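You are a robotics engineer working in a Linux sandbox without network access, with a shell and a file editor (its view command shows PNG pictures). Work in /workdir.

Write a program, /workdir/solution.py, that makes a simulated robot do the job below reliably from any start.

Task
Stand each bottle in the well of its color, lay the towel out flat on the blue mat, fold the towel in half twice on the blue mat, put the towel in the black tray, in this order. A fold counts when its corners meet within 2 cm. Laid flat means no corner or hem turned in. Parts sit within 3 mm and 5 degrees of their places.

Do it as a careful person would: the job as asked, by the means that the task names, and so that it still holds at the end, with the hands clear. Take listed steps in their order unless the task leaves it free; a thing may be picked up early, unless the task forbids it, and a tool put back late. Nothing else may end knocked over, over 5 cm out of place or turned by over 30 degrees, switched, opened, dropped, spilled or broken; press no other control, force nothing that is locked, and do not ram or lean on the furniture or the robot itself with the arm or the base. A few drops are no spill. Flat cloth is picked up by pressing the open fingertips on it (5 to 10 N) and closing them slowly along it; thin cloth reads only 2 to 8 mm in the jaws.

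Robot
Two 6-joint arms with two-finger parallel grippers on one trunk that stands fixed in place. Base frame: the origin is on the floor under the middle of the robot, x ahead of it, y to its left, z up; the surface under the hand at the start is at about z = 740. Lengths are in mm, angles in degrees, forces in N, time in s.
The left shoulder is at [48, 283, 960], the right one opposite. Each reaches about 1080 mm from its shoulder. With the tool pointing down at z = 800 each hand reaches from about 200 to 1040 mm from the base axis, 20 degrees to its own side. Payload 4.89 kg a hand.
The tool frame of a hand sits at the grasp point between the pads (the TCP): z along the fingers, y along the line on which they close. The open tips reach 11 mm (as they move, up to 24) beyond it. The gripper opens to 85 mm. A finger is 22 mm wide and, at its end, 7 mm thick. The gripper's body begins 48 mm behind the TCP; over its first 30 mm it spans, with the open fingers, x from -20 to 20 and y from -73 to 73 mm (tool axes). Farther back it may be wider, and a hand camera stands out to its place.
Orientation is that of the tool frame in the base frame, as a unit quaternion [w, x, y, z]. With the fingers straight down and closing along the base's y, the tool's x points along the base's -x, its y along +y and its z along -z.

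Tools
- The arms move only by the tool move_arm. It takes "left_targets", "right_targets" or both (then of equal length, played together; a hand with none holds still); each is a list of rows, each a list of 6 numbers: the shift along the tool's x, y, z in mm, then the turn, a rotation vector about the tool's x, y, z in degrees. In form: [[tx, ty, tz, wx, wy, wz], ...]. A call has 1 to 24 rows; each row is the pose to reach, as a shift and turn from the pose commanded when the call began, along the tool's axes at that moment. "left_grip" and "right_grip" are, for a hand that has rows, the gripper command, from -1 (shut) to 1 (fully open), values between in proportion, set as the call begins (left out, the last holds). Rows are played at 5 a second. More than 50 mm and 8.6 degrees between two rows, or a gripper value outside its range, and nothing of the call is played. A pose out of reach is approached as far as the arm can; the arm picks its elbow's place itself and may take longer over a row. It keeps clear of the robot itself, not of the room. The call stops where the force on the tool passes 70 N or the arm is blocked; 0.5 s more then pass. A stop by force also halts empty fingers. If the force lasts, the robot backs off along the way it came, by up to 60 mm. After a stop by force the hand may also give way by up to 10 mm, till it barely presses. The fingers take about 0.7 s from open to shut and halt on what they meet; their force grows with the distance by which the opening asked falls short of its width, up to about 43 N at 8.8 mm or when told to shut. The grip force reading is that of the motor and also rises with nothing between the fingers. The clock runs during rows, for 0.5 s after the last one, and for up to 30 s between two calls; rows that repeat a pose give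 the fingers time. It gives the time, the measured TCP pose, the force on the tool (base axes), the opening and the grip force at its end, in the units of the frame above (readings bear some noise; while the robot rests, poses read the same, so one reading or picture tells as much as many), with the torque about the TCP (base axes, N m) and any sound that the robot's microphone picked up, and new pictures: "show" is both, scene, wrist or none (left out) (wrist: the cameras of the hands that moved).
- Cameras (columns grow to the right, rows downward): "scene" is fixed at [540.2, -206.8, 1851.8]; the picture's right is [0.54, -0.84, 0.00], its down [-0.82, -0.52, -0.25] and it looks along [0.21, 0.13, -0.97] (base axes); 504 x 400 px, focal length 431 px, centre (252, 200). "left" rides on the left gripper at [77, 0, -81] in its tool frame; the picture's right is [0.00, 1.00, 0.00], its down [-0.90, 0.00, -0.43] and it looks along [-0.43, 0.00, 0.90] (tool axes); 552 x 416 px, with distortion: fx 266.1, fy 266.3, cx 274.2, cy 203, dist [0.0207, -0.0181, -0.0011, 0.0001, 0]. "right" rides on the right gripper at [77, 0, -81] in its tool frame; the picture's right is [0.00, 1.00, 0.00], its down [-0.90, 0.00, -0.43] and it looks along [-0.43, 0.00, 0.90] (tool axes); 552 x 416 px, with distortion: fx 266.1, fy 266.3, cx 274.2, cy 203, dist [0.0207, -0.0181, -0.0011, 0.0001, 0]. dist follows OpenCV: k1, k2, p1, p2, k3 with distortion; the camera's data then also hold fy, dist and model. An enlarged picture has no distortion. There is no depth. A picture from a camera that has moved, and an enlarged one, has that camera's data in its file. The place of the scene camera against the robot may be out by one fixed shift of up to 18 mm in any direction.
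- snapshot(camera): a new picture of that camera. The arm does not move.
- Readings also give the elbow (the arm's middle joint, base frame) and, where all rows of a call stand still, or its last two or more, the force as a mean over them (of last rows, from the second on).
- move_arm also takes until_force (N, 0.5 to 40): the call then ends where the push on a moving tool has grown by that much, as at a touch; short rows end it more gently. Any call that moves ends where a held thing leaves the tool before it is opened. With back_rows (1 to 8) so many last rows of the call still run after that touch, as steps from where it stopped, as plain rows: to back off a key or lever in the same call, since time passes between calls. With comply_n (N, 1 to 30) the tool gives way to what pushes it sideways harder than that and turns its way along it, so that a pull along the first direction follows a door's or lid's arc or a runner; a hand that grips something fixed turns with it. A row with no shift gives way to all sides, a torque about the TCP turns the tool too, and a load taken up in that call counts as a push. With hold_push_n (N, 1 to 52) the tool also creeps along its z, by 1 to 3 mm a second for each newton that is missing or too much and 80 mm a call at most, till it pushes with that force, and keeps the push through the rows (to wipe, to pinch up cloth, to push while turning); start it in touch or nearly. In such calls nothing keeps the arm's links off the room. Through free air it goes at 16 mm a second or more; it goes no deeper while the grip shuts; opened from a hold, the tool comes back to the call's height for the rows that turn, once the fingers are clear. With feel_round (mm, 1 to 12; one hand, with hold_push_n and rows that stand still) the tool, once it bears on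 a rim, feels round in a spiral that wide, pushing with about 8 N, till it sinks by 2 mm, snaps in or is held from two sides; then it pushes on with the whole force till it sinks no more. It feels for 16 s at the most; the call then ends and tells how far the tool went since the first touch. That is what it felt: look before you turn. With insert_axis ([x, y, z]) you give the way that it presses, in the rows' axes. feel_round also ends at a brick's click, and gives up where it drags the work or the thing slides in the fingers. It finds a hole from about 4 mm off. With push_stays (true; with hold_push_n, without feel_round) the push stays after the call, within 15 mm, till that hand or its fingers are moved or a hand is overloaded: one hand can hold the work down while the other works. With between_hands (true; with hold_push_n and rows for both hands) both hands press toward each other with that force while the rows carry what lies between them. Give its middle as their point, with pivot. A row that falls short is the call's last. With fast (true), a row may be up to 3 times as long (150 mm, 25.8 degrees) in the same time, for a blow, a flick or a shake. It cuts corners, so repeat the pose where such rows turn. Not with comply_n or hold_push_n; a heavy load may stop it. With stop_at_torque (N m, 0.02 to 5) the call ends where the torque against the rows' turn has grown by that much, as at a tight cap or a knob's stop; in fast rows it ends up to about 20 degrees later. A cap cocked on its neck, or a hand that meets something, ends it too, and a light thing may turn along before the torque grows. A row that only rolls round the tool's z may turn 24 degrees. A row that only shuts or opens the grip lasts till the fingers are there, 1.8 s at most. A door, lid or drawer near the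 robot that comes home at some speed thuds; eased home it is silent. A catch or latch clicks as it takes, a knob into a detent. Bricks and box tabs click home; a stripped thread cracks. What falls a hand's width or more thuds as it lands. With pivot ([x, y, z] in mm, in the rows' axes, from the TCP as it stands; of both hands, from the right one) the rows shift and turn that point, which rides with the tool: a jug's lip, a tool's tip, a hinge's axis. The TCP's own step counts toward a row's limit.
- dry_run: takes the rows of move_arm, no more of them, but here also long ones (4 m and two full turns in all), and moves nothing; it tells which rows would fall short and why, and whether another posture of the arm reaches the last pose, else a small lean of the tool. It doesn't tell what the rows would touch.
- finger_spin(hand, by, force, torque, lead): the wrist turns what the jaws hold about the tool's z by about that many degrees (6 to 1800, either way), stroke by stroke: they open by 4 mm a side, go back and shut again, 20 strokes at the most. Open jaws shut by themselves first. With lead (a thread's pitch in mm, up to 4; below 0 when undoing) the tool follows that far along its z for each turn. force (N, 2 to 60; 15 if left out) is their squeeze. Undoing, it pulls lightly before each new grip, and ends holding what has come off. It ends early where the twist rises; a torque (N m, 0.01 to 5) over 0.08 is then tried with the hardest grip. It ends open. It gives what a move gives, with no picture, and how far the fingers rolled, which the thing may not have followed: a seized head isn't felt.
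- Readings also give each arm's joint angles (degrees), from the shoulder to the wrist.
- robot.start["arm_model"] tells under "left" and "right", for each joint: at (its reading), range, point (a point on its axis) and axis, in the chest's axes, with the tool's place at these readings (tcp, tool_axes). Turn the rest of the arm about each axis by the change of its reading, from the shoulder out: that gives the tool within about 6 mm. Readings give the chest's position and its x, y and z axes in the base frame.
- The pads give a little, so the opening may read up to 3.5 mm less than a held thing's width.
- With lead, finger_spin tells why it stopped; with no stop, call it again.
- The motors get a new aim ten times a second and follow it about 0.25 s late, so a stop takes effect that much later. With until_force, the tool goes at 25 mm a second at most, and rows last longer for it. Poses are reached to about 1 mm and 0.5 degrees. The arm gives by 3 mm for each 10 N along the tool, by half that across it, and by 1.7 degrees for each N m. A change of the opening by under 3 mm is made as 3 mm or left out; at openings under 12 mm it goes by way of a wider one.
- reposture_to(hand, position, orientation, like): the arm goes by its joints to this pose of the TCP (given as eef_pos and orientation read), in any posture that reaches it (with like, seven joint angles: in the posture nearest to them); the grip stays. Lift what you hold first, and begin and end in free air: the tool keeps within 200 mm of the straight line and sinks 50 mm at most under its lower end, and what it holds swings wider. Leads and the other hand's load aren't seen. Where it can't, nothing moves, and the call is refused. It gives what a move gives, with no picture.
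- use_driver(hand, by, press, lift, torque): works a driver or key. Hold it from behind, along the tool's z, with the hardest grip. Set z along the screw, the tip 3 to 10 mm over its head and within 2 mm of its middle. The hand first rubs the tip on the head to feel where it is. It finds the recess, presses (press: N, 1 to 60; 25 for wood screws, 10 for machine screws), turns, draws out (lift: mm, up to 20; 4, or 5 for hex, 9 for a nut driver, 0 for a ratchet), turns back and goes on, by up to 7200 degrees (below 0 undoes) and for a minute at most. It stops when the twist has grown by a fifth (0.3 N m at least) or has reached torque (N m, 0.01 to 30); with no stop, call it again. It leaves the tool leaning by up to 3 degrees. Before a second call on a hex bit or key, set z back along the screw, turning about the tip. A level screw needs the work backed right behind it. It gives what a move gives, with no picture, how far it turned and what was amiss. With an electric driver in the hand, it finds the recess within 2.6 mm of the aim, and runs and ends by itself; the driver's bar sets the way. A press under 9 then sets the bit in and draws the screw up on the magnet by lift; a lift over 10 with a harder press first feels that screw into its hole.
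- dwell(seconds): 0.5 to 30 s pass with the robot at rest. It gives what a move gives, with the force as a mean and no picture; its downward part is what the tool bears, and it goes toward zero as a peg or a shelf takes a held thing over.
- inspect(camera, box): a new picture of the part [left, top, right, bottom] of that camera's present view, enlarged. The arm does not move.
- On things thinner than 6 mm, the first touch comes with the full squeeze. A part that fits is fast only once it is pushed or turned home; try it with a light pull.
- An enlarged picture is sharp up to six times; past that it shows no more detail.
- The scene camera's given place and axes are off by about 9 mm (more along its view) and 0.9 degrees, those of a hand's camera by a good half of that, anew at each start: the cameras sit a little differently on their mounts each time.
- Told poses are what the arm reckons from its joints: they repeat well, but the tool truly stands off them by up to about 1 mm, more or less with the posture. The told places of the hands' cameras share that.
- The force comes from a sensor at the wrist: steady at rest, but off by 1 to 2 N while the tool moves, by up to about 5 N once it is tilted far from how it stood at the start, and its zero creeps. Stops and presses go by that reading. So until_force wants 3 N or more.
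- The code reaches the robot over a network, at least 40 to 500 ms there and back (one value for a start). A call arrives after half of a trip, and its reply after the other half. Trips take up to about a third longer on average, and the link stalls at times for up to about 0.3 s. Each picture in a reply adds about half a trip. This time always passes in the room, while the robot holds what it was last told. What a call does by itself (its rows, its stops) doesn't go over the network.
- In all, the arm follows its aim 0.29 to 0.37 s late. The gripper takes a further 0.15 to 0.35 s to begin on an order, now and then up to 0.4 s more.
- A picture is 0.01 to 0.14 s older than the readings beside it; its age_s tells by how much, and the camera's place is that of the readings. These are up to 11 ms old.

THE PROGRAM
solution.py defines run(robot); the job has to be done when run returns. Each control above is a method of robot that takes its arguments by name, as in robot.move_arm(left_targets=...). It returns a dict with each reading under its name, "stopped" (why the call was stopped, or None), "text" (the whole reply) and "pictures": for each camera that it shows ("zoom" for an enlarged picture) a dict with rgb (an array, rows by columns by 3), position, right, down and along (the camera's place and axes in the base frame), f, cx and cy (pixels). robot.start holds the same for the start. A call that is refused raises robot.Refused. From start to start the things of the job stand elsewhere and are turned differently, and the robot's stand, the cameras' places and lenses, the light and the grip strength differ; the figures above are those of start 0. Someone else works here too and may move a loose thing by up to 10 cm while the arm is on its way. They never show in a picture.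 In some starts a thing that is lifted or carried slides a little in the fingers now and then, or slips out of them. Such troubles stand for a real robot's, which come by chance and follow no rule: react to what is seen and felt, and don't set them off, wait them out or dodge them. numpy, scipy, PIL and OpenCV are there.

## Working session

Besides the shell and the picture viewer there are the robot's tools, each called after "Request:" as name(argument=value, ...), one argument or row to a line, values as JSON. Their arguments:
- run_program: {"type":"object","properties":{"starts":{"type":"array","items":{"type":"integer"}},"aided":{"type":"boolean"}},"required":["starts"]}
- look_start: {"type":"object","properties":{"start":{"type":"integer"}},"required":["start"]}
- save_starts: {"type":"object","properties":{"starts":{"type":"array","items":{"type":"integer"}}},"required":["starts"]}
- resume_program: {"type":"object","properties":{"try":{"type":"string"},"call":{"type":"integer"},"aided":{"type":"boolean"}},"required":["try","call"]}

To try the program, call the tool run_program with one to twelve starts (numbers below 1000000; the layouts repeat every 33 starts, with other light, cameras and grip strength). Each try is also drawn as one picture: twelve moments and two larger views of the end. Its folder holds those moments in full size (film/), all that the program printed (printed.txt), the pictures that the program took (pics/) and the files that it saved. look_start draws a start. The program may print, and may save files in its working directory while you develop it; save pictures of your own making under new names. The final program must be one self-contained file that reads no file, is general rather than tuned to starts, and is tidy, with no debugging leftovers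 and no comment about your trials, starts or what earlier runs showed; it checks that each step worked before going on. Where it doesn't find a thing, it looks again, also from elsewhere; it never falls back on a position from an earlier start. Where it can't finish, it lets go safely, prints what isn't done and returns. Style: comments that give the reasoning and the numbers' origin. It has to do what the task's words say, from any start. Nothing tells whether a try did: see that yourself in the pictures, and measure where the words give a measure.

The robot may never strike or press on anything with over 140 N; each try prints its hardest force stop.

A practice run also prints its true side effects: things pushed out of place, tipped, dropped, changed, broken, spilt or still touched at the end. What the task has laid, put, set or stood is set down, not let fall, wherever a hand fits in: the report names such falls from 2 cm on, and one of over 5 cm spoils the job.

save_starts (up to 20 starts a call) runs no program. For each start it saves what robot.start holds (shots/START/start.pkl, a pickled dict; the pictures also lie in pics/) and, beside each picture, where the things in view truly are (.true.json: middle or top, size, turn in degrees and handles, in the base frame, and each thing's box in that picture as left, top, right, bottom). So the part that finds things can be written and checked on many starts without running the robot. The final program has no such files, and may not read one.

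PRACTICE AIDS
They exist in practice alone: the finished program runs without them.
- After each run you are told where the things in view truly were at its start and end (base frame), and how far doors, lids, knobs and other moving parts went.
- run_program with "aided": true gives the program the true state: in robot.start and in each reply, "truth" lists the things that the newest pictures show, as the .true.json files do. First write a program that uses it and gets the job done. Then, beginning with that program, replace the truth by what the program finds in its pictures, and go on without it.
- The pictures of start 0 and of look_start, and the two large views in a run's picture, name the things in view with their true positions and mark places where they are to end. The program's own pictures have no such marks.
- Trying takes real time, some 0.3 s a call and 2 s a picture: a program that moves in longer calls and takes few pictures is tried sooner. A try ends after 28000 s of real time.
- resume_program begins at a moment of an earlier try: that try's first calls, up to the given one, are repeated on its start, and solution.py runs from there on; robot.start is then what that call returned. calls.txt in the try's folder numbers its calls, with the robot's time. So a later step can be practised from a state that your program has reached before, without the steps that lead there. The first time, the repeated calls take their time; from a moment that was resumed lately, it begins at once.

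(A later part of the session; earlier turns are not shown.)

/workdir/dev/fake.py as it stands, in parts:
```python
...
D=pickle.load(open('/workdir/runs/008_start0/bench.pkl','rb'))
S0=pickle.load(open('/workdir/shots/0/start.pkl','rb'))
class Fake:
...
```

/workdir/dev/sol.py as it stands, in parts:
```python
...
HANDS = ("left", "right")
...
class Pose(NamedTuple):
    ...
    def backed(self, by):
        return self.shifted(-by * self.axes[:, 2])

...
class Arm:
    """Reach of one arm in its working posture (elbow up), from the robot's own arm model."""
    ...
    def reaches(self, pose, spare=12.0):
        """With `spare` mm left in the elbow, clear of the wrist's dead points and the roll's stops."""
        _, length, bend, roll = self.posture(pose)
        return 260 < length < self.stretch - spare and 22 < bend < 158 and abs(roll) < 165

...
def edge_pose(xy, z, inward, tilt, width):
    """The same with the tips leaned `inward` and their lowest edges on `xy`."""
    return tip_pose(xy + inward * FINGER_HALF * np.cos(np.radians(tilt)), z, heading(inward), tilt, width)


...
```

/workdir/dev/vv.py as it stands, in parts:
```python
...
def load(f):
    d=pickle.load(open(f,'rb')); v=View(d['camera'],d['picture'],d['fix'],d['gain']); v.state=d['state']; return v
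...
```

```bash
cd /workdir/dev; cat sol.py; cat lib0.py | head -40; grep -h "in the tray" -A6 ../runs/*/log.txt | grep -E '^T ' | cut -c1-190 | tail -30; sed -n 1,60p parts/10_vision.py
```

```text
import itertools
from typing import NamedTuple

import cv2
import numpy as np
from scipy.optimize import least_squares
from scipy.spatial.transform import Rotation


import time as _time, pickle as _pickle
_T0 = _time.time()
_NV = [0]
LOGFILE = "log.txt"
np.set_printoptions(precision=1, suppress=True, linewidth=220)


def log(*a):
    if LOGFILE is None:
        print(*a)
        return
    with open(LOGFILE, "a") as f:
        print(*a, file=f)


_CALLS = [0]


def log_state(b, aims, options):
    r = b.state
    extra = [l for l in r["text"].split("\n") if not l.startswith(("clock", "left", "right", "chest"))]
    log(f"  [#{_CALLS[0]} {r['clock']:.1f}s/{_time.time() - _T0:.0f}]",
        *[f"{h[0].upper()}{np.array(r[h + '_eef_pos'])} e{np.array(r[h + '_eef_pos']) - aims[h]} F{np.array(r[h + '_force'])} w{r[h + '_width']}"
          + (f" T{100 * np.array(r[h + '_ft_torque']) @ b.pose(h).axes} lev{np.degrees(b.pose(h).axes[2, 1]):.2f}" if "hold_push_n" in options else "") for h in aims],
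        {k: (round(v, 2) if isinstance(v, float) else v) for k, v in options.items()} or "", extra or "")


class DevStop(BaseException):
    pass


LIMIT = [1e9]


def keep_view(view, picture, b):
    _NV[0] += 1
    view.number = _NV[0]
    if _time.time() - _T0 > LIMIT[0]:
        raise DevStop()
    log(f"  view {_NV[0]} {view.camera}")
    with open(f"v{_NV[0]:03d}.pkl", "wb") as f:
        _pickle.dump(dict(camera=view.camera, picture=picture, fix=b.fixes[view.camera], gain=view.gain,
                          state={**{k: v for k, v in b.state.items() if k != "pictures"}, "truth": _TRUTH[0]}), f)


def truth(b, name):
    for t in _TRUTH[0] or []:
        if name in t["name"]:
            return t.get("own_corners") or (t.get("centre") or t.get("top"), t.get("yaw"), t.get("tilt"))
    return ''


_TRUTH = [None]


class Spy:
    def __init__(self, robot):
        self._r, self.start, self.Refused = robot, robot.start, robot.Refused

    def __getattr__(self, name):
        def call(**k):
            _CALLS[0] += 1
            r = getattr(self._r, name)(**k)
            if r.get("truth"):
                _TRUTH[0] = r["truth"]
            return r
        return call


def tlog(note, *more):
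    for t in _TRUTH[0] or []:
        if t["name"] == "towel":
            c = np.array(t["own_corners"])
            d = np.linalg.norm(c[:, None] - c[None], axis=2)
            return log(f"T #{_CALLS[0]} {note}", c.astype(int).tolist(), t["lies_open"], t["top_z"], "d01 %.0f d23 %.0f d03 %.0f d12 %.0f max %.0f" % (d[0, 1], d[2, 3], d[0, 3], d[1, 2], d.max()), *more)
    log(f"T #{_CALLS[0]} {note} no truth", *more)


def peek(body, note):
    if _TRUTH[0] is not None:
        body.robot.snapshot(camera="scene")
        tlog(note)


def dump_bench(bench):
    _pickle.dump(dict(fixes=bench.body.fixes, poses=bench.poses, near_edge=bench.near_edge, bottles={c: tuple(b) for c, b in bench.bottles.items()},
                      arm_model=bench.body.robot.start["arm_model"]), open("bench.pkl", "wb"))


MAX_STEPS = [14]


def STEP_HOOK(job):
    MAX_STEPS[0] -= 1
    if MAX_STEPS[0] < 0:
        raise DevStop()


def noted(outline):
    if outline:
        tlog("look", f"v{outline.view.number} area {outline.area / TOWEL_SIZE.prod():.3f} open {outline.open_share():.2f}", *outline.box(), outline.extents().min(0), outline.extents().max(0), [(*c.point.round().astype(int).tolist(), round(c.score, 1)) for c in outline.corners])


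SHOTS = [False]


def shot(body, note):
    if SHOTS[0]:
        for hand in SHOTS[0]:
            body._view(hand, body.robot.snapshot(camera=hand)["pictures"][hand])
        tlog(note)


# ---------------------------------------------------------------- geometry

UP = np.array([0.0, 0.0, 1.0])
TABLE_Z = 740.0     # given with the task; every contact is still made by feel
MAT_Z = 742.0       # the mat is 2 mm thick
CADDY_Z = 776.0     # the caddy is a block 36 mm high


def unit(v):
    v = np.asarray(v, float)
    return v / np.maximum(np.linalg.norm(v, axis=-1, keepdims=True), 1e-9)


def dist(a, b):
    return float(np.linalg.norm(np.subtract(a, b)))


def polar(degrees):
    a = np.radians(degrees)
    return np.stack([np.cos(a), np.sin(a)], -1)


def heading(v):
    return float(np.degrees(np.arctan2(v[1], v[0])))


def wrap(degrees, period=360.0):
    return (degrees + period / 2) % period - period / 2


def left_of(v):
    v = np.asarray(v, float)
    return np.stack([-v[..., 1], v[..., 0]], -1)


def cross(a, b):
    return (left_of(a) * b).sum(-1)


def at_height(xy, z):
    xy = np.asarray(xy, float)[..., :2]
    return np.concatenate([xy, np.broadcast_to(z, xy.shape[:-1])[..., None]], -1)


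def turned(xy, degrees):
    """Points of the plane turned about the origin (both arguments broadcast)."""
    d = polar(degrees)
    xy = np.asarray(xy, float)
    return xy[..., :1] * d + xy[..., 1:2] * left_of(d)


def placed(xy, pose):
    """Points given in the frame of a thing that lies at pose (x, y, turn)."""
    return np.asarray(pose[:2]) + turned(xy, pose[2])


def local(xy, pose):
    return turned(np.asarray(xy, float)[..., :2] - np.asarray(pose[:2]), -pose[2])


def rotation(rotvec_degrees):
    return Rotation.from_rotvec(rotvec_degrees, degrees=True).as_matrix()


def rotvec(matrix):
    return Rotation.from_matrix(matrix).as_rotvec(degrees=True)


def grid(*axes):
    """All combinations of the given values, one to a row."""
    return np.stack(np.meshgrid(*axes, indexing="ij"), -1).reshape(-1, len(axes))


def around(reach, step):
    n = int(round(reach / step))
    return np.arange(-n, n + 1) * float(step)


# ---------------------------------------------------------------- pictures

UNSEEN, OTHER, TABLE, MAT, DARK, WHITE, RED, ORANGE, YELLOW, GREEN, BLUE, PURPLE = range(12)
COLOR_NAMES = {WHITE: "white", YELLOW: "yellow", ORANGE: "orange", RED: "red",
               PURPLE: "purple", BLUE: "blue", GREEN: "green"}

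# Hue (degrees), saturation and value of each class, measured in pictures that were
# balanced so that the green table reads TABLE_RGB. Later rows overrule earlier ones.
TABLE_RGB = np.array([96.0, 132.0, 96.0])
COLOR_RANGES = [
    (WHITE, (0, 360), (0.00, 0.24), (0.38, 9)),
    (TABLE, (88, 165), (0.17, 0.47), (0.20, 9)),
    (MAT, (195, 240), (0.32, 0.66), (0.20, 9)),
    (RED, (340, 360), (0.52, 1), (0.22, 9)),
    (RED, (0, 11), (0.52, 1), (0.22, 9)),
    (ORANGE, (11, 37), (0.62, 1), (0.38, 9)),
    (YELLOW, (39, 78), (0.55, 1), (0.33, 9)),
    (ORANGE, (11, 42), (0.50, 1), (0.66, 9)),     # overexposed
    (YELLOW, (48, 85), (0.44, 1), (0.66, 9)),     # overexposed
    (GREEN, (95, 165), (0.47, 1), (0.18, 9)),
    (BLUE, (212, 248), (0.66, 1), (0.20, 9)),
    (PURPLE, (252, 305), (0.40, 1), (0.18, 9)),
    (DARK, (0, 360), (0.00, 0.40), (0.00, 0.30)),
    (DARK, (0, 360), (0.00, 1), (0.00, 0.16)),
]


def disc(diameter):
    n = 2 * int(diameter / 2) + 1
    return cv2.getStructuringElement(cv2.MORPH_ELLIPSE, (n, n))


class View:
    """A picture and its camera. `fix` is the measured error of the camera's mount: a shift
    (mm) and a turn (degrees) in the camera's own axes."""

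    def __init__(self, camera, picture, fix, last_gain=None):
        self.camera = camera
        self.told_position = np.array(picture["position"], float)
        told = np.array([picture["right"], picture["down"], picture["along"]], float).T
        self.told_axes = Rotation.from_matrix(told).as_matrix()
        self.focal = np.array([picture["f"], picture.get("fy", picture["f"])], float)
        self.centre = np.array([picture["cx"], picture["cy"]], float) - 0.5
        self.lens = np.array(picture.get("dist", np.zeros(5)), float)
        self.set_fix(fix)
        rgb = np.ascontiguousarray(picture["rgb"][..., :3], np.uint8)
        self.gain = self._balance(rgb, last_gain)
        self.rgb = (rgb * self.gain).astype(np.float32)
        self.hsv = cv2.cvtColor(cv2.GaussianBlur(self.rgb, (0, 0), 0.8) / 255, cv2.COLOR_RGB2HSV)
        self.labels = np.full(rgb.shape[:2], OTHER, np.uint8)
        for label, *ranges in COLOR_RANGES:
            low, high = np.array(ranges, float).T
            self.labels[cv2.inRange(self.hsv, low, high) > 0] = label
        # The gloss along the blue bottle's back has the color of the mat.
        between = cv2.morphologyEx((self.labels == BLUE).astype(np.uint8), cv2.MORPH_CLOSE, disc(19))
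        self.labels[(between > 0) & (self.labels == MAT)] = BLUE

    @staticmethod
    def _balance(rgb, last_gain):
        """Gains that undo the light and the camera's cast; the last ones if too little table shows."""
        green = cv2.inRange(cv2.cvtColor(rgb, cv2.COLOR_RGB2HSV), (38, 40, 40), (88, 120, 255)) > 0
        if green.mean() > 0.1:
            return TABLE_RGB / np.median(rgb[green], 0)
        return np.ones(3) if last_gain is None else last_gain

    def set_fix(self, fix):
        self.position = self.told_position + self.told_axes @ fix[:3]
        self.axes = self.told_axes @ rotation(fix[3:])

    def project(self, points):
        d = (np.asarray(points, float) - self.position) @ self.axes
        n = np.clip(d[..., :2] / np.maximum(d[..., 2:], 1e-3), -1.8, 1.8)
        if self.lens.any():
            k1, k2, p1, p2, k3 = self.lens
            x, y = n[..., 0], n[..., 1]
            r2 = np.minimum(x * x + y * y, 2.2)     # the polynomial only holds within the picture
            radial = 1 + r2 * (k1 + r2 * (k2 + r2 * k3))
            n = np.stack([x * radial + 2 * p1 * x * y + p2 * (r2 + 2 * x * x),
                          y * radial + p1 * (r2 + 2 * y * y) + 2 * p2 * x * y], -1)
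        return n * self.focal + self.centre

    def own_rays(self, points):
        """Directions to the points in the camera's axes: what the pixels say, whatever the fix."""
        return (np.asarray(points, float) - self.position) @ self.axes

    def on_plane(self, own_rays, z):
        rays = own_rays @ self.axes.T
        return self.position + rays * ((z - self.position[2]) / rays[..., 2])[..., None]

    def label_at(self, points):
        u, v = np.moveaxis(np.rint(self.project(points)).astype(int), -1, 0)
        rows, columns = self.labels.shape
        inside = (u >= 0) & (u < columns) & (v >= 0) & (v < rows)
        return np.where(inside, self.labels[v.clip(0, rows - 1), u.clip(0, columns - 1)], UNSEEN)

    def color_at(self, points):
        """Colors at a two-dimensional array of points."""
        pixels = self.project(points).astype(np.float32)
        return cv2.remap(self.rgb, pixels[..., 0], pixels[..., 1], cv2.INTER_LINEAR,
                         borderMode=cv2.BORDER_REPLICATE)

    def pixel_size(self, point):
        return dist(point, self.position) / self.focal[0]

    def find_edges(self, points, normals, inner, reach):
        """Looks along each normal, `reach` mm to both sides, for the step from the class `inner`
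        to something else. Returns the steps' offsets (mm) and which of them are clear."""
        steps = np.linspace(-reach, reach, 41)
        line = points[:, None] + normals[:, None] * steps[:, None]
        colors = self.color_at(line)
        start, change = colors[:, :4].mean(1), colors[:, -4:].mean(1) - colors[:, :4].mean(1)
        contrast = np.linalg.norm(change, axis=1)
        share = np.einsum("nkc,nc->nk", colors - start[:, None], change) / np.maximum(contrast, 1)[:, None] ** 2
        # The area under a sharpened step gives its place to a fraction of a pixel.
        offsets = reach * (1 - 2 * np.clip(2.5 * share - 0.75, 0, 1).mean(1))
        first, last = self.label_at(line[:, 2]), self.label_at(line[:, -3])
        clear = (first == inner) & (last != UNSEEN) & (last != inner) & (contrast > 15)
        return offsets, clear & (np.abs(offsets) < 0.75 * reach), last


# ---------------------------------------------------------------- flat things: mat, caddy, tray

class Pattern:
    """A flat thing as seen from above: spots of known color to search by, and edges (point,
    outward normal, class inside, class outside or UNSEEN for any) to measure by."""

    def __init__(self, z, period, spots, edges):
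        self.z, self.period = z, period
        self.spots, self.spot_labels = (np.array(column) for column in zip(*spots))
        self.edges, self.normals, self.inner, self.outer = (np.array(column) for column in zip(*edges))

    def scores(self, view, poses):
        points = poses[:, None, :2] + turned(self.spots, poses[:, 2:3])
        return (view.label_at(at_height(points, self.z)) == self.spot_labels).mean(1)

    def search(self, view, centres, turns):
        """The best pose, coarse to fine, and the share of the spots that agree with it."""
        poses = np.array([[*c, t] for c in centres for t in turns])
        scores = np.concatenate([self.scores(view, part) for part in np.array_split(poses, len(poses) // 4000 + 1)])
        found = []
        for pose in poses[np.argsort(-scores)[:10]]:
            for reach in (12.0, 4.0):
                near = pose + grid(*[around(reach, reach / 3)] * 3)
                scores = self.scores(view, near)
                pose = near[scores >= scores.max() - 1e-9].mean(0)
            found.append((pose, scores.max()))
        return max(found, key=lambda f: f[1])

    def misfit(self, view, pose, sighting):
        """Distances (mm) of the edge points in a sighting from the edges at this pose."""
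        index, rays = sighting
        seen = local(view.on_plane(rays, self.z), pose)
        return ((seen - self.edges[index]) * self.normals[index]).sum(1)

    def measure(self, view, pose):
        """Refines a pose by the edges. Returns it with the sighting of the edge points."""
        size = view.pixel_size(at_height(pose, self.z))
        for reach in (max(8.0, 5 * size), max(4.0, 4 * size), max(3.0, 3.5 * size)):
            points = at_height(placed(self.edges, pose), self.z)
            normals = at_height(turned(self.normals, pose[2]), 0.0)
            offsets, clear, beyond = view.find_edges(points, normals, self.inner, reach)
            index = np.flatnonzero(clear & ((self.outer == UNSEEN) | (beyond == self.outer)))
            sighting = index, view.own_rays((points + normals * offsets[:, None])[index])
            if len(index) < 12:
                break
            start = pose    # a slight pull to the start keeps a thing put where few edges show
            pose = least_squares(lambda p: np.r_[self.misfit(view, p, sighting), 0.02 * (p - start)],
                                 start, loss="soft_l1", f_scale=size / 2).x
        return pose, sighting


def rectangle_pattern(z, size, label, corner):
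    """A plain rectangle on the table whose corners are rounded over `corner` mm."""
    half = np.array(size) / 2
    spots = [(p, label) for p in grid(*[np.linspace(-0.6, 0.6, 3)] * 2) * half]
    edges = []
    for normal in polar([0, 90, 180, 270]):
        out, length = abs(normal @ half), abs(left_of(normal) @ half) - corner
        for s in np.linspace(-length, length, 6):
< truncated lines 380-2021 >
...ir poses and
        the stations of the lay: 176 mm hang down, and a draw of 235 mm pulls the lower end taut."""
        along, plans = unit(fold - hem), []
        for tilt, end in itertools.product((0, 10), (-40, -80, 0, 35)):
            poses = {"right": edge_pose(hem, MAT_Z, along, self.HEM_TILT, self.WIDTH),
                     "left": tip_pose(fold - 7 * along, MAT_Z + 2 * LAYER, heading(along), tilt, self.WIDTH)}
            stations = [at_height((hem + fold) / 2, MAT_Z + 110)] + [
                at_height(self.cloth.mat + [-85, end + y], MAT_Z + z)
                for y, z in ((235, 215), (222, 170), (110, 75), (45, 28), (0, 14), (-30, 14))]
            course = self.course(poses, heading(along), stations)
            if course and all(self.cloth.fits(hand, pose, self.WIDTH) > 5 for hand, pose in poses.items()):
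                plans.append((course[1] + 2 * tilt + abs(end + 40) / 10, poses, stations))
        log("fold plan", [round(p[0]) for p in plans])  #DEV
        if not plans:
            raise Spoiled("the middle line is out of reach")
        return min(plans, key=lambda plan: plan[0])[1:]

    def bare_strip(self, hem, along):
        """Strokes the upper layer back till a strip of the lower hem lies bare, so that the edges
        of the fingers land on the lower layer and gather both. Returns the middle of that hem."""
        hover = edge_pose(hem, MAT_Z + 25, along, self.HEM_TILT, self.WIDTH)
        for _ in range(5):
            self.body.move({"right": hover}, step=15, rest=2, show="wrist")
            view = self.body.view("right")
            offset = hem_offset(view, hem, -along, 35)
            if offset is None:
                break
            hem = hem - offset * along
            strips = [ledge(view, hem + side * left_of(along) * self.WIDTH / 2, -along, 7) for side in (-1, 1)]
            tlog("strip", offset, strips)  #DEV
            if min(strips) > self.STRIP - 2:
                return hem
            pose = edge_pose(hem + (max(strips) + 5) * along, MAT_Z + 2 * LAYER, along, self.HEM_TILT, self.WIDTH)
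            self.cloth.wipe({"right": (pose, (self.STRIP - min(strips) + 2) * along)}, 5.0)
        raise Spoiled("the lower hem would not show")

    def fold(self, outline):
        near_right, far_right, far_left, near_left = (corner.point for corner in outline.four_corners())
        hem, fold = (near_right + near_left) / 2, (far_right + far_left) / 2
        along = -left_of(unit(near_left - near_right + far_left - far_right))
        middle = (hem + fold) / 2
        hem, fold = outline.side_at(middle, -along), outline.side_at(middle, along)
        poses, stations = self.plan_second(hem, fold)
        self.cloth.approach(poses, self.WIDTH)
        self.confirm("right", [hem + side * 100 * left_of(along) for side in (-1, 1)])
        hem = self.bare_strip(hem, along)
        poses["right"] = edge_pose(hem + along, MAT_Z + LAYER / 2, along, self.HEM_TILT, self.WIDTH)
        self.cloth.pinch(poses, self.WIDTH)
        peek(self.body, "pinched")  #DEV
        course = self.course({hand: self.body.pose(hand) for hand in HANDS}, heading(along), stations)
        if course is None:
            raise Spoiled("the fold is out of reach")
        self.cloth.carry({hand: path[:2] for hand, path in course[0].items()}, step=22, rest=4)
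        peek(self.body, "hanging")  #DEV
        self.cloth.carry({hand: path[2:-1] for hand, path in course[0].items()}, step=16, rest=1)
        peek(self.body, "down")  #DEV
        self.cloth.release({hand: path[-1] for hand, path in course[0].items()})

    # ---- the tray

    def scoop(self, outline):
        """Takes the middle of the second fold, which joins all four layers. The hand leans by 12
        degrees so that its outer finger slides on the mat, and follows the closing fingers so
        that the inner one stays put: if it moved, it would drag the top layer along."""
        pose, _ = outline.box()
        inward, width = polar(pose[2] + 90), 36.0
        fold = outline.side_at(pose[:2], -inward, 20)
        axes = tool_axes(pose[2], 12, pose[2] + 90)
        slope = abs(axes[2, 1])
        grip = Pose(at_height(fold + (width / 2 - 8) * inward, MAT_Z + (width / 2 + 7) * slope) - tip_reach(width) * axes[:, 2], axes)
        self.cloth.approach({"right": grip}, width)
        self.confirm("right", [fold + side * 50 * left_of(inward) for side in (-1, 1)])
        self.cloth.touch({"right": grip}, 3.0)
        self.cloth.holding.add("right")
        start = self.body.pose("right")
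        for opening in np.linspace(width, 0, 4)[1:]:
            half = (width - max(opening, 4)) / 2
            self.body.move({"right": start.shifted(at_height(half * inward, 0.8 - half * slope))}, rest=1, widths={"right": opening})
        peek(self.body, "scooped")  #DEV
        self.cloth.check_hold("the fingers closed on nothing")

    def over_tray(self, along, z):
        """The right hand over the tray's long middle line, leaned forward as far as reach wants it."""
        arm, tray = self.body.arms["right"], self.bench.poses["tray"]
        turn = wrap(tray[2], 180)
        tip = at_height(tray[:2] + along * polar(turn + 90), z)
        for tilt in range(0, 45, 3):
            axes = tool_axes(turn, tilt)
            pose = Pose(tip - tip_reach(0) * axes[:, 2], axes)
            if arm.reaches(pose):
                break
        return arm.nearest(pose)

    def put_in_tray(self, outline):
        """The packet is hung beside the tray's left wall and drawn in over it, which pulls all its
        layers taut again. 183 mm hang down, and the tray's floor is 225 mm long."""
        self.scoop(outline)
        here = self.body.pose("right")
        lift = [here.shifted(np.array(shift, float)) for shift in ((0, 0, 25), (0, 50, 120), (0, 90, 210))]
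        self.cloth.carry({"right": lift + [self.over_tray(150, TRAY_RIM_Z + 200)]}, step=22, rest=3, show="wrist")
        self.bench.check_tray(self.body.view("right"))
        peek(self.body, "over the tray")  #DEV
        self.cloth.carry({"right": [self.over_tray(along, z) for along, z in (
            (150, TRAY_RIM_Z + 190), (135, TRAY_RIM_Z + 140), (40, TRAY_RIM_Z + 55), (-35, TRAY_FLOOR_Z + 28), (-78, TRAY_FLOOR_Z + 16))]},
            step=14, rest=1)
        peek(self.body, "in the tray")  #DEV
        self.cloth.release({"right": self.over_tray(-88, TRAY_FLOOR_Z + 16)})

    def is_in_tray(self):
        tray = self.bench.poses["tray"]
        view = self.bench.look_from({"right": (tray[0] - 20, tray[1], 960, 0)})["right"]
        outline = self.cloth.outline(view, tray[:2], 220, z=TRAY_FLOOR_Z + 8)
        noted(outline)  #DEV
        return bool(outline) and self.measures(outline, TOWEL_SIZE / 2, (25, 30), (25, 22)) and self.bench.inside("tray", TRAY_SIZE, outline.points, 6).all()


# ---------------------------------------------------------------- the whole job

TOWEL_STEPS = ("lay the towel flat", "fold it once", "fold it a second time", "put it in the tray")


class TowelJob:
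    """Looks at the towel before every move and does the next step only if the last one shows as
    done. Whatever goes wrong, it starts over by laying the towel flat."""

    ROUNDS = 60

    def __init__(self, bench):
        self.bench, self.cloth = bench, Cloth(bench)
        self.spreader, self.hem, self.folder = Spreader(self.cloth), Hem(self.cloth), Folder(self.cloth)
        self.done = 0       # steps seen to be done
        self.tried = 0      # steps carried out
        self.attempts = []  # to get it flat, since the last fold or heap

    def run(self):
        for _ in range(self.ROUNDS):
            try:
                if self.advance():
                    return
            except Spoiled as trouble:
                log("SPOILED", trouble)  #DEV
                self.cloth.put_down()
        raise GiveUp("too many tries")

    def advance(self):
        """One look and one move. True once the towel lies folded in the tray."""
        tried = self.tried
        if tried == 4 and self.folder.is_in_tray():
            self.done = 4
            return True
        outline = self.cloth.look()
        if tried == 3 and self.folder.is_quarter(outline):
            self.done, move = 3, self.folder.put_in_tray
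        elif tried == 2 and self.folder.is_half(outline):
            self.done, move = 2, self.folder.fold
        elif self.hem.is_flat(outline):
            self.done, move, self.attempts = 1, self.hem.fold, []
        else:
            self.done, move = 0, self.flatten
        log("== step", self.done, move.__qualname__, f"#{_CALLS[0]}")  #DEV
        STEP_HOOK(self)  #DEV
        self.tried = self.done
        move(outline)
        self.tried = self.done + 1
        return False

    def flatten(self, outline):
        """The mildest remedy that the towel's state allows, unless that has just failed twice."""
        if self.hem.overhangs(outline) and self.attempts[-2:] != ["draw", "draw"]:
            self.attempts.append("draw")
            self.hem.draw_onto_mat(outline)
        elif self.attempts.count("lay") < 2 and (corners := self.spreader.long_hem(outline)):
            self.attempts.append("lay")
            self.spreader.lay_again(corners)
        else:
            self.attempts = []
            self.spreader.open_heap(outline)
        log("did", self.attempts[-1:] or "heap")  #DEV


def run(robot):
    robot = Spy(robot)  #DEV
    bench = Bench(Body(robot))
    bench.survey()
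    left_over = BottleSorter(bench).run()
    dump_bench(bench)  #DEV
    log("== bottles done", left_over, f"#{_CALLS[0]}")  #DEV
    job = TowelJob(bench)
    job.run()
    log("== all done", f"#{_CALLS[0]}")  #DEV
    bench.park()
import numpy as np, pickle, time
from scipy.spatial.transform import Rotation as Rot
np.set_printoptions(precision=1,suppress=True,linewidth=200)
def rot(q): return Rot.from_quat([q[1],q[2],q[3],q[0]]).as_matrix()
DOWN=np.array([[-1.,0,0],[0,1,0],[0,0,-1]])
def Rz(a): return Rot.from_euler('z',a,degrees=True).as_matrix()
def tool(yaw=0,tilt=0,toward=None):
    """fingers down, turned by yaw about the vertical, then leaned by tilt so that the tips point to heading toward"""
    if toward is None: toward=yaw
    ax=np.array([np.sin(np.radians(toward)),-np.cos(np.radians(toward)),0])
    return Rot.from_rotvec(ax*tilt,degrees=True).as_matrix()@Rz(yaw)@DOWN
def grip(w): return float(np.clip(w/85*2-1,-1,1))
class Bot:
    def __init__(s,robot):
        s.r=robot; s.last=robot.start; s.t0=time.time()
    def pose(s,h): return np.array(s.last[h+'_eef_pos']),rot(s.last[h+'_orientation'])
    def truth(s):
        return {t['name']:t for t in s.last['truth']}
    def say(s,tag=''):
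        r=s.last
        print(f"[{r['clock']:.1f}s real {time.time()-s.t0:.0f}] {tag} stop={r['stopped']}",*[f"{h[0].upper()} {np.array(r[h+'_eef_pos'])} F{np.array(r[h+'_force'])} w{r[h+'_width']} g{r[h+'_grasp_force']}" for h in('left','right')])
        extra=[l for l in r['text'].split('\n') if not l.startswith(('clock','left','right','chest'))]
        if extra: print('    ',extra)
    def go(s,left=None,right=None,step=45,turn=8,still=0,tag='',**kw):
        paths={h:(p if isinstance(p,list) else [p]) for h,p in(('left',left),('right',right)) if p is not None}
        cur={h:s.pose(h) for h in paths}; rows={h:[] for h in paths}
        for k in range(len(next(iter(paths.values())))):
            seg={}
            for h in paths:
                p,R=paths[h][k]
                if R is None: R=cur[h][1]
                if p is None: p=cur[h][0]
                seg[h]=(np.array(p,float)-cur[h][0],Rot.from_matrix(R@cur[h][1].T).as_rotvec(degrees=True))
            n=int(max(max(1,np.ceil(np.linalg.norm(d)/step),np.ceil(np.linalg.norm(w)/turn)) for d,w in seg.values()))
            for h,(d,w) in seg.items():
                rows[h]+=[(cur[h][0]+d*i/n,Rot.from_rotvec(w*i/n,degrees=True).as_matrix()@cur[h][1]) for i in range(1,n+1)]
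                cur[h]=rows[h][-1]
        for h in rows: rows[h]+=[rows[h][-1]]*still
        base={h:s.pose(h) for h in paths}
        N=len(next(iter(rows.values()))); show=kw.pop('show',None)
T #386 in the tray [[869, -329, 745], [904, -388, 759], [928, -316, 747], [866, -324, 749]] 0.24 777.0 d01 70 d23 63 d03 7 d12 77 max 77
T #390 look [[869, -330, 745], [904, -389, 759], [928, -317, 747], [866, -325, 749]] 0.26 766.0 d01 70 d23 63 d03 7 d12 77 max 77 v105 area 0.286 open 0.01 [ 949.1 -413.4    7.5] [166.6 217.
T #301 in the tray [[846, -352, 745], [850, -367, 745], [833, -366, 749], [845, -349, 746]] 0.25 783.0 d01 16 d23 21 d03 3 d12 17 max 21
T #305 look [[846, -352, 745], [850, -367, 745], [833, -366, 748], [845, -349, 746]] 0.27 778.0 d01 16 d23 21 d03 3 d12 17 max 21 v103 area 0.271 open 0.01 [ 918.2 -445.2    4.9] [165.4 214.
T #252 in the tray [[872, -440, 747], [963, -364, 765], [964, -363, 764], [881, -441, 745]] 0.26 799.0 d01 120 d23 115 d03 9 d12 2 max 121
T #256 look [[872, -439, 747], [963, -363, 765], [963, -363, 763], [881, -441, 745]] 0.27 799.0 d01 120 d23 115 d03 9 d12 2 max 120 v88 area 0.296 open 0.18 [ 943.  -497.7    0. ] [159. 284.
T #232 in the tray [[868, -325, 746], [898, -246, 761], [985, -222, 746], [872, -311, 746]] 0.29 790.0 d01 86 d23 144 d03 15 d12 91 max 156
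T #236 look [[868, -325, 746], [898, -246, 761], [984, -223, 744], [872, -311, 745]] 0.29 790.0 d01 86 d23 142 d03 15 d12 91 max 154 v79 area 0.321 open 0.23 [ 943.6 -364.3   -2.1] [166.7 27
# ---------------------------------------------------------------- geometry

UP = np.array([0.0, 0.0, 1.0])
TABLE_Z = 740.0     # given with the task; every contact is still made by feel
MAT_Z = 742.0       # the mat is 2 mm thick
CADDY_Z = 776.0     # the caddy is a block 36 mm high


def unit(v):
    v = np.asarray(v, float)
    return v / np.maximum(np.linalg.norm(v, axis=-1, keepdims=True), 1e-9)


def dist(a, b):
    return float(np.linalg.norm(np.subtract(a, b)))


def polar(degrees):
    a = np.radians(degrees)
    return np.stack([np.cos(a), np.sin(a)], -1)


def heading(v):
    return float(np.degrees(np.arctan2(v[1], v[0])))


def wrap(degrees, period=360.0):
    return (degrees + period / 2) % period - period / 2


def left_of(v):
    v = np.asarray(v, float)
    return np.stack([-v[..., 1], v[..., 0]], -1)


def cross(a, b):
    return (left_of(a) * b).sum(-1)


def at_height(xy, z):
    xy = np.asarray(xy, float)[..., :2]
    return np.concatenate([xy, np.broadcast_to(z, xy.shape[:-1])[..., None]], -1)


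def turned(xy, degrees):
    """Points of the plane turned about the origin (both arguments broadcast)."""
    d = polar(degrees)
    xy = np.asarray(xy, float)
    return xy[..., :1] * d + xy[..., 1:2] * left_of(d)


def placed(xy, pose):
    """Points given in the frame of a thing that lies at pose (x, y, turn)."""
    return np.asarray(pose[:2]) + turned(xy, pose[2])


def local(xy, pose):
    return turned(np.asarray(xy, float)[..., :2] - np.asarray(pose[:2]), -pose[2])
```

```bash
cd /workdir; ls shots/0 shots/0/pics; python3 - <<'E'
import json,glob
for s in range(20):
    f=glob.glob(f'shots/{s}/pics/*scene*.true.json')[0]
    t=json.load(open(f))
    t=t if isinstance(t,list) else t.get('things',t)
    if s==0: print(t)
    out=[]
    for x in t:
        if any(k in x['name'] for k in ('mat','tray','caddy','card','rack','well')):
            out.append((x['name'],[round(v) for v in (x.get('centre') or x.get('top') or x.get('middle'))],x.get('yaw')))
    print(s,out)
E
```

```text
shots/0:
pics
start.pkl

shots/0/pics:
000_left.json
000_left.png
000_left.true.json
000_right.json
000_right.png
000_right.true.json
000_scene.json
000_scene.png
000_scene.true.json
[{'name': 'color wheel caddy', 'centre': [679.0, -420.0, 758.0], 'size': [170.0, 156.0, 36.0], 'yaw': 174.0, 'tilt': 0, 'foot_top_z': [740.0, 776.0], 'box': [320, 257, 400, 355]}, {'name': 'white squeeze bottle', 'centre': [763.0, 25.0, 798.0], 'size': [34.0, 34.0, 112.0], 'yaw': 161.0, 'tilt': 0, 'foot_top_z': [742.0, 854.0], 'box': [210, 171, 226, 191]}, {'name': 'red squeeze bottle', 'centre': [891.0, -103.0, 798.0], 'size': [34.0, 34.0, 112.0], 'yaw': -124.0, 'tilt': 0, 'foot_top_z': [742.0, 854.0], 'box': [279, 155, 294, 176]}, {'name': 'orange squeeze bottle', 'centre': [690.0, -121.0, 798.0], 'size':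 [34.0, 34.0, 112.0], 'yaw': 110.0, 'tilt': 0, 'foot_top_z': [742.0, 854.0], 'box': [244, 226, 258, 244]}, {'name': 'yellow squeeze bottle', 'centre': [929.0, 96.0, 798.0], 'size': [34.0, 34.0, 112.0], 'yaw': 71.0, 'tilt': 0, 'foot_top_z': [742.0, 854.0], 'box': [223, 103, 237, 128]}, {'name': 'green squeeze bottle', 'centre': [799.0, 85.0, 798.0], 'size': [34.0, 34.0, 112.0], 'yaw': 108.0, 'tilt': 0, 'foot_top_z': [742.0, 854.0], 'box': [199, 147, 214, 169]}, {'name': 'blue squeeze bottle', 'centre': [785.0, -202.0, 798.0], 'size': [34.0, 34.0, 112.0], 'yaw': -51.0, 'tilt': 0, 'foot_top_z': [742.0, 854.0], 'box': [290, 211, 306, 229]}, {'name': 'purple squeeze bottle', 'centre': [769.0, -78.0, 798.0], 'size': [34.0, 34.0, 112.0], 'yaw': 33.0, 'tilt': 0, 'foot_top_z': [742.0, 854.0], 'box': [246, 190, 260, 210]}, {'name': 'towel', 'centre': [829.0, 377.0, 761.0], 'corners': [[841.0, 284.0, 741.0], [929.0, 346.0, 754.0], [822.0, 484.0, 764.0], [686.0, 426.0, 741.0]], 'top_z': 804.0, 'own_corners': [[791.0, 335.0, 741.0], [929.0, 346.0, 754.0], [869.0, 404.0, 753.0], [686.0, 426.0, 741.0]], 'lies_open': 0.27, 'box': [81, 70, 158, 133]}, {'name': 'blue mat', 'top': [815.0, -15.0, 742.0], 'size': [450.0, 380.0], 'yaw': -90.0}, {'name': 'linen tray', 'top': [910.0, -429.0, 744.0], 'size': [244.0, 194.0], 'yaw': -101.0}]
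0 [('color wheel caddy', [679, -420, 758], 174.0), ('blue mat', [815, -15, 742], -90.0), ('linen tray', [910, -429, 744], -101.0)]
1 [('color wheel caddy', [723, -368, 758], 89.0), ('blue mat', [815, -15, 742], -90.0), ('linen tray', [944, -385, 744], -87.0)]
2 [('color wheel caddy', [690, -366, 758], 178.0), ('blue mat', [815, -15, 742], -90.0), ('linen tray', [903, -422, 744], -94.0)]
3 [('color wheel caddy', [710, -389, 758], -174.0), ('blue mat', [815, -15, 742], -90.0), ('linen tray', [956, -417, 744], -98.0)]
4 [('color wheel caddy', [693, -436, 758], 88.0), ('blue mat', [815, -15, 742], -90.0), ('linen tray', [954, -403, 744], -85.0), ('black tray', [954, -403, 752], -85.0)]
5 [('color wheel caddy', [695, -408, 758], -2.0), ('blue mat', [815, -15, 742], -90.0), ('linen tray', [938, -395, 744], -94.0)]
6 [('color wheel caddy', [690, -405, 758], 20.0), ('blue mat', [815, -15, 742], -90.0), ('linen tray', [927, -408, 744], -86.0), ('black tray', [927, -408, 752], -86.0)]
7 [('color wheel caddy', [698, -274, 758], 5.0), ('blue mat', [815, 35, 742], -90.0), ('linen tray', [928, -374, 744], -80.0)]
8 [('color wheel caddy', [691, -313, 758], 72.0), ('blue mat', [815, 35, 742], -90.0), ('linen tray', [944, -333, 744], -88.0)]
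9 [('color wheel caddy', [721, -391, 758], -92.0), ('blue mat', [815, -15, 742], -90.0), ('linen tray', [932, -390, 744], -90.0), ('black tray', [932, -390, 752], -90.0)]
10 [('color wheel caddy', [697, -379, 758], -12.0), ('blue mat', [815, -15, 742], -90.0), ('linen tray', [944, -391, 744], -87.0)]
11 [('color wheel caddy', [702, -361, 758], 177.0), ('blue mat', [815, -15, 742], -90.0), ('linen tray', [925, -419, 744], -87.0), ('black tray', [925, -419, 752], -87.0)]
12 [('color wheel caddy', [693, -364, 758], 13.0), ('blue mat', [815, -15, 742], -90.0), ('linen tray', [925, -398, 744], -96.0), ('black tray', [925, -398, 752], -96.0)]
13 [('color wheel caddy', [715, -364, 758], -87.0), ('blue mat', [815, -15, 742], -90.0), ('linen tray', [949, -397, 744], -96.0), ('black tray', [949, -397, 752], -96.0)]
14 [('color wheel caddy', [689, -474, 758], -166.0), ('blue mat', [815, -65, 742], -90.0), ('linen tray', [920, -434, 744], -87.0)]
15 [('color wheel caddy', [689, -491, 758], -17.0), ('blue mat', [815, -115, 742], -90.0), ('linen tray', [929, -516, 744], -98.0)]
16 [('color wheel caddy', [729, -442, 758], -90.0), ('blue mat', [865, -115, 742], -90.0), ('linen tray', [939, -528, 744], -90.0), ('black tray', [939, -528, 752], -90.0)]
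17 [('color wheel caddy', [695, -392, 758], -23.0), ('blue mat', [815, -15, 742], -90.0), ('linen tray', [950, -397, 744], -89.0), ('black tray', [950, -397, 752], -89.0)]
18 [('color wheel caddy', [682, -268, 758], -85.0), ('blue mat', [815, 85, 742], -90.0), ('linen tray', [937, -294, 744], -97.0)]
19 [('color wheel caddy', [705, -307, 758], -74.0), ('blue mat', [815, 85, 742], -90.0), ('linen tray', [931, -310, 744], -89.0)]
```

```bash
cd /workdir/runs; for f in $(grep -l "in the tray" */log.txt); do echo == $f; grep -E '^T ' $f | grep -B3 "in the tray" | cut -c1-150; done; grep -h -B4 "scooped" */log.txt | grep -o "R\[.*" | tail -8 | cut -c1-120; grep -n "TRAY_" ../dev/parts/10_vision.py | head; python3 - <<'E'
import sys,pickle; sys.path.insert(0,'/workdir/dev')
from sol import *
st=pickle.load(open('/workdir/shots/0/start.pkl','rb'))
arms={h:Arm(h,st) for h in HANDS}
print(vars(arms['left']))
X=np.array([1.,0])
for hand in HANDS:
  for mx in (815,865):
    row=[]
    for my in (-115,-65,-15,35,85):
        for t in range(0,50,2):
            p=edge_pose(np.array([mx-176+296-22,my+12.]),743,X,t,48)
            if arms[hand].reaches(p) and arms[hand].reaches(p.backed(70)): break
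        row.append(t)
    print(hand,mx,row)
E
```

```text
== 039_start4/log.txt
T #372 look [[666, 119, 743], [696, 93, 756], [701, 128, 772], [659, 120, 764]] 0.25 785.0 d01 42 d23 43 d03 22 d12 39 max 46 v102 area 0.242 open 1.0
T #380 scooped [[666, 119, 743], [696, 96, 754], [689, 119, 770], [660, 122, 767]] 0.24 785.0 d01 39 d23 29 d03 25 d12 29 max 46
T #383 over the tray [[874, -274, 773], [918, -264, 789], [915, -252, 782], [872, -253, 775]] 0.08 978.0 d01 48 d23 44 d03 21 d12 14 max 49
T #386 in the tray [[869, -329, 745], [904, -388, 759], [928, -316, 747], [866, -324, 749]] 0.24 777.0 d01 70 d23 63 d03 7 d12 77 max 77
== 045_start14/log.txt
T #288 look [[665, 111, 743], [661, 95, 743], [656, 108, 745], [658, 113, 743]] 0.26 771.0 d01 16 d23 6 d03 7 d12 14 max 18 v100 area 0.251 open 1.00 
T #295 scooped [[665, 112, 743], [661, 95, 743], [655, 107, 745], [658, 113, 744]] 0.25 772.0 d01 17 d23 7 d03 7 d12 14 max 18
T #298 over the tray [[838, -291, 771], [842, -304, 776], [829, -264, 791], [842, -292, 769]] 0.07 975.0 d01 14 d23 38 d03 5 d12 45 max 45
T #301 in the tray [[846, -352, 745], [850, -367, 745], [833, -366, 749], [845, -349, 746]] 0.25 783.0 d01 16 d23 21 d03 3 d12 17 max 21
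== 045_start16/log.txt
T #239 look [[714, 95, 749], [704, 100, 749], [699, 96, 749], [700, 83, 743]] 0.26 762.0 d01 11 d23 14 d03 19 d12 6 max 19 v85 area 0.257 open 1.00 [7
T #246 scooped [[714, 94, 749], [704, 100, 749], [699, 96, 749], [700, 83, 743]] 0.25 761.0 d01 12 d23 14 d03 19 d12 6 max 19
T #249 over the tray [[898, -384, 778], [930, -292, 760], [940, -296, 752], [905, -407, 774]] 0.09 974.0 d01 99 d23 118 d03 24 d12 13 max 119
T #252 in the tray [[872, -440, 747], [963, -364, 765], [964, -363, 764], [881, -441, 745]] 0.26 799.0 d01 120 d23 115 d03 9 d12 2 max 121
== 045_start9/log.txt
T #219 look [[651, 107, 747], [662, 123, 749], [663, 122, 747], [663, 108, 743]] 0.27 769.0 d01 20 d23 15 d03 13 d12 2 max 20 v76 area 0.259 open 1.00
T #226 scooped [[650, 102, 747], [663, 124, 749], [663, 123, 747], [662, 109, 743]] 0.25 778.0 d01 26 d23 15 d03 14 d12 2 max 26
T #229 over the tray [[884, -262, 788], [860, -160, 743], [918, -131, 749], [886, -262, 760]] 0.13 972.0 d01 114 d23 135 d03 28 d12 65 max 141
T #232 in the tray [[868, -325, 746], [898, -246, 761], [985, -222, 746], [872, -311, 746]] 0.29 790.0 d01 86 d23 144 d03 15 d12 91 max 156
R[665.6  -2.  766.2] e[-1.1  0.4  1.2] F[-6.8 -0.5  8.3] w35.6 T[27.   7.9  1.5] lev3.40 {'hold_push_n': 6.0, 'right_gri
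R[673.3  -2.6 766.9] e[ 0.6 -0.2  0.7] F[-2.   0.3  5.8] w23.7 T[13.   5.9  1.4] lev4.37 {'hold_push_n': 6.0, 'right_gri
R[679.8  -2.6 767.4] e[ 1.1 -0.2  0.5] F[-1.4 -1.8  6.1] w10.3 T[-5.9  8.9  2.6] lev3.81 {'hold_push_n': 6.0, 'right_gri
R[681.2  -2.1 767.3] e[-1.   0.3 -0.1] F[-4.4 -1.9  7.2] w6.0 T[-7.   7.7  4.5] lev3.89 {'hold_push_n': 6.0, 'right_grip
R[665.5   8.  766.3] e[-1.3  0.3  1.3] F[-7.4 -0.6  7.6] w35.6 T[26.   5.9  1.4] lev3.40 {'hold_push_n': 6.0, 'right_gri
R[673.2   7.4 766.9] e[ 0.4 -0.3  0.6] F[-4.9  0.   5.3] w22.8 T[15.   5.   0.4] lev4.37 {'hold_push_n': 6.0, 'right_gri
R[679.7   7.5 767.3] e[ 0.9 -0.2  0.4] F[-1.9 -0.7  7.4] w10.8 T[-6.   6.  -0.6] lev4.13 {'hold_push_n': 6.0, 'right_gri
R[681.6   7.4 767.9] e[-0.7 -0.3  0.6] F[-4.  -1.3  8. ] w3.9 T[2.  8.9 1.6] lev3.80 {'hold_push_n': 6.0, 'right_grip': 
289:MAT_SIZE, TRAY_SIZE = (380.0, 450.0), (194.0, 244.0)    # measured, mm
290:TRAY_FLOOR_Z, TRAY_RIM_Z = 744.0, 764.0
293:            "tray": rectangle_pattern((TABLE_Z + TRAY_RIM_Z) / 2, np.add(TRAY_SIZE, 7), DARK, 30),
{'base': array([ 59.8, 419.9, 960.1]), 'sideways': np.float64(-134.00224), 'stretch': np.float64(817.0803235260587), 'wrist': np.float64(100.00153), 'hand': np.float64(242.07404)}
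left 815 [30, 20, 14, 8, 4]
left 865 [48, 36, 26, 20, 14]
right 815 [4, 8, 12, 20, 28]
right 865 [14, 18, 26, 34, 48]
```

```bash
cd /workdir/runs; grep -H "near edge" 04[45]_*/log.txt | sed 's/\/log.txt:near edge//' | awk '{printf "%s %.1f; ", $1,$2}'; echo; sed -n '/^def fit_cameras/,/^$/p' ../dev/parts/10_vision.py | head -50; sed -n '/T #162 down/,$p' 064_start12/log.txt | cut -c1-230 | grep -v "^T " | head -24
```

```text
045_start0 -232.0; 045_start1 -232.0; 045_start10 -232.0; 045_start12 -232.0; 045_start14 -232.0; 045_start15 -232.0; 045_start16 -232.0; 045_start18 -232.0; 045_start3 -232.0; 045_start5 -232.0; 045_start7 -232.0; 045_start9 -232.0; 
def fit_cameras(sightings, poses):
    """Finds the cameras' fixes and the things' poses that make all sightings (view, name of
    the thing, edge points) agree. Returns both, and each sighting's median misfit in pixels."""
    cameras, names = list(MOUNT_ERROR), list(poses)
    spread = np.concatenate([MOUNT_ERROR[camera] for camera in cameras])

  [#163 423.9s/119] L[847.7 -80.1 778.8] e[0.  0.2 0.1] F[-0.7  1.2 -0.3] w23.9 R[575.  -82.  778.8] e[-0.5 -0.2  0.4] F[ 0.6 -0.4  0.4] w23.7 {'left_grip': -0.44, 'right_grip': -0.44} 
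  [#164 425.7s/127] L[ 846.3 -110.6  780.2] e[ 0.  -0.1  0.2] F[-0.3  1.6  0.9] w23.9 R[ 575.8 -111.5  779.5] e[-0.1 -0.1 -0.5] F[ 0.  -0.5  0.4] w23.7  
  [#165 427.5s/133] L[ 825.4 -110.9  846.6] e[-1.1 -0.2 -0.7] F[-0.3  0.8 -0.5] w23.9 R[ 556.1 -110.9  846.7] e[-0.   0.4  0. ] F[ 0.3 -0.7  0. ] w23.7  
  [#166 432.6s/137] L[ 471.5  520.1 1001.4] e[1.5 0.1 1.4] F[-0.2  0.5  0. ] w23.9 R[ 472.2 -520.7  999.9] e[ 2.2 -0.7 -0.1] F[ 0.4  0.2 -0.1] w23.7  
calls 167
variant {'pitch': 72, 'toe': 16, 'back': -10, 'high': 12, 'short': 9.0, 'wide': 60.0}
  view 3 scene
  view 4 scene
ys {'left': np.float64(78.5), 'right': np.float64(-82.5)} far {'left': np.float64(865.2547521209146), 'right': np.float64(864.0094798693267)} [867.2 -98.9] [852.7  93.4]
  [#170 439.4s/146] L[531.7  85.8 845.7] e[ 1.6  0.4 -1.3] F[-0.8  1.  -0.1] w85.1 R[530.2 -88.8 847.6] e[0.1 0.6 0.6] F[ 0.3 -2.1  1. ] w85.1 {'left_grip': 1.0, 'right_grip': 1.0} 
  [#171 442.6s/151] L[566.5  86.  743.4] e[ 0.2  0.6 -0. ] F[-1.2  0.4 -0.5] w85.1 R[566.2 -89.3 743.7] e[-0.1  0.1  0.3] F[-0.6 -2.5  0.4] w85.1  
  view 5 left
  view 6 right
  [#172 444.4s/155] L[558.4  85.4 750.6] e[0.1 0.  0.2] F[-0.4  0.4 -0.7] w45.3 R[558.7 -89.8 750.7] e[ 0.4 -0.4  0.3] F[ 0.3 -2.2  0.2] w45.3 {'left_grip': 0.06, 'right_grip': 0.06} 
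  [#173 445.9s/162] L[554.2  84.6 751.1] e[-0.1 -0.8  0.7] F[ 0.   0.4 -0.3] w2.1 R[554.  -89.3 750.2] e[-0.3  0.1 -0.2] F[ 0.3 -2.3  1.5] w2.3 {'left_grip': -1.0, 'right_grip': -1.0} 
  view 7 left
  view 8 right
  [#175 451.7s/195] L[787.   85.3 839.9] e[ 0.  -0.1 -0.8] F[-0.5 -0.2  1.1] w2.1 R[785.  -89.1 839.3] e[-0.1  0.3 -1.4] F[-0.3 -0.3 -0.3] w2.3  
  [#177 455.4s/213] L[852.   85.9 780.6] e[-0.5  0.5  2.9] F[-2.8 -0.8  6.4] w2.1 R[850.3 -89.2 778.4] e[0.2 0.2 0.7] F[-0.1  0.7  0.1] w2.3  
  view 9 left
  view 10 right
  [#179 457.8s/220] L[873.8  85.6 781. ] e[-0.2 -0.3 -2.6] F[-0.6  0.2  1.3] w60.0 R[872.1 -88.8 780.5] e[-0.2  0.4 -0.9] F[ 0.  -0.7 -0.4] w60.5 {'left_grip': 0.41, 'right_grip': 0.41} 
  [#181 459.7s/223] L[885.8 105.4 847.7] e[0.5 0.4 0.4] F[-0.1 -0.3  0.8] w60.0 R[ 884.5 -107.9  847.5] e[0.7 0.2 0.7] F[-0.1 -0.2 -1.2] w60.5  
  [#182 464.5s/228] L[ 471.1  519.9 1000.8] e[ 1.1 -0.1  0.8] F[0.1 0.5 0.3] w60.0 R[ 469.5 -520.6  999.3] e[-0.5 -0.6 -0.7] F[ 0.7 -0.2 -0.1] w60.5  
```

```bash
cd /workdir/dev; cat raw.py; cat views.py; ls ../runs/064_start12/ ../runs/064_start12/film | head -60
```

```text
# raw.py run cols scale n n n ... [box=l,t,r,b]: the program's own pictures
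import sys,pickle,numpy as np,cv2
a=[x for x in sys.argv[4:] if '=' not in x]; box=[x for x in sys.argv[4:] if '=' in x]
ims=[]
for n in a:
    run,n=n.split(':') if ':' in n else (sys.argv[1],n)
    run=run if 'start' in run else '%s_start%s'%tuple(run.split('s'))
    im=pickle.load(open(f'../runs/{run}/v{int(n):03d}.pkl','rb'))['picture']['rgb'][...,:3]
    if box: l,t,r,b=map(int,box[0][4:].split(',')); im=im[t:b,l:r]
    s=float(sys.argv[3]); im=cv2.resize(np.ascontiguousarray(im),None,fx=s,fy=s,interpolation=cv2.INTER_CUBIC)
    if ims: im=cv2.resize(im,ims[0].shape[1::-1])
    cv2.putText(im,f'{run[:3]}s{run[9:]}:{n}',(3,12),0,0.42,(255,255,0),1); ims.append(im)
c=int(sys.argv[2])
while len(ims)%c: ims.append(np.zeros_like(ims[0]))
cv2.imwrite('../pics/m.png',np.vstack([np.hstack(ims[i:i+c]) for i in range(0,len(ims),c)])[...,::-1])
# usage: views.py cols run:view ...   -> pics/m.png, views from above with the true corners
import sys
from vv import *
def sheet(items,cols,cell=1.7,box=None):
    ims=[]
    for it in items:
        run,n=it.rsplit(':',1)
        run=run if 'start' in run else '%s_start%s'%tuple(run.split('s'))
        v=load(f'../runs/{run}/v{int(n):03d}.pkl'); b=pickle.load(open(f'../runs/{run}/bench.pkl','rb'))
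        mx,my=b['poses']['mat'][:2]
        t=[t for t in v.state['truth'] or [] if t['name']=='towel']
        c=np.array(t[0]['own_corners']) if t else None
        cy=my+30 if c is None else (c[:,1].max()+c[:,1].min())/2
        low,high=np.array([mx-240,cy-290]),np.array([mx+210,cy+290])
        im=np.clip(ortho(v,low[0],high[0],low[1],high[1],cell,745.),0,255).astype(np.uint8).copy()
        px=lambda p:(int(round((high[1]-p[1])/cell)),int(round((high[0]-p[0])/cell)))
        if c is not None:
            for k,p in enumerate(c):
                cv2.circle(im,px(p),4,(255,0,0),1); cv2.putText(im,str(k),tuple(np.add(px(p),(5,-3))),0,0.4,(255,255,0),1)
        cv2.putText(im,it+(f" {t[0]['lies_open']}" if t else ''),(3,12),0,0.42,(255,255,255),1)
        ims.append(im)
    while len(ims)%cols: ims.append(np.zeros_like(ims[0]))
    out=np.vstack([np.hstack(ims[i:i+cols]) for i in range(0,len(ims),cols)])
    cv2.imwrite('../pics/m.png',out[...,::-1])
if __name__=='__main__':
    sheet(sys.argv[2:],int(sys.argv[1]))
../runs/064_start12/:
bench.pkl
calls.txt
film
film.png
log.txt
pics
printed.txt
solution.py
v001.pkl
v002.pkl
v003.pkl
v004.pkl
v005.pkl
v006.pkl
v007.pkl
v008.pkl
v009.pkl
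v010.pkl
v011.pkl
v012.pkl

../runs/064_start12/film:
00_382s.png
01_387s.png
02_412s.png
03_417s.png
04_422s.png
05_433s.png
06_433s.png
07_446s.png
08_452s.png
09_458s.png
10_465s.png
11_465s.png
```

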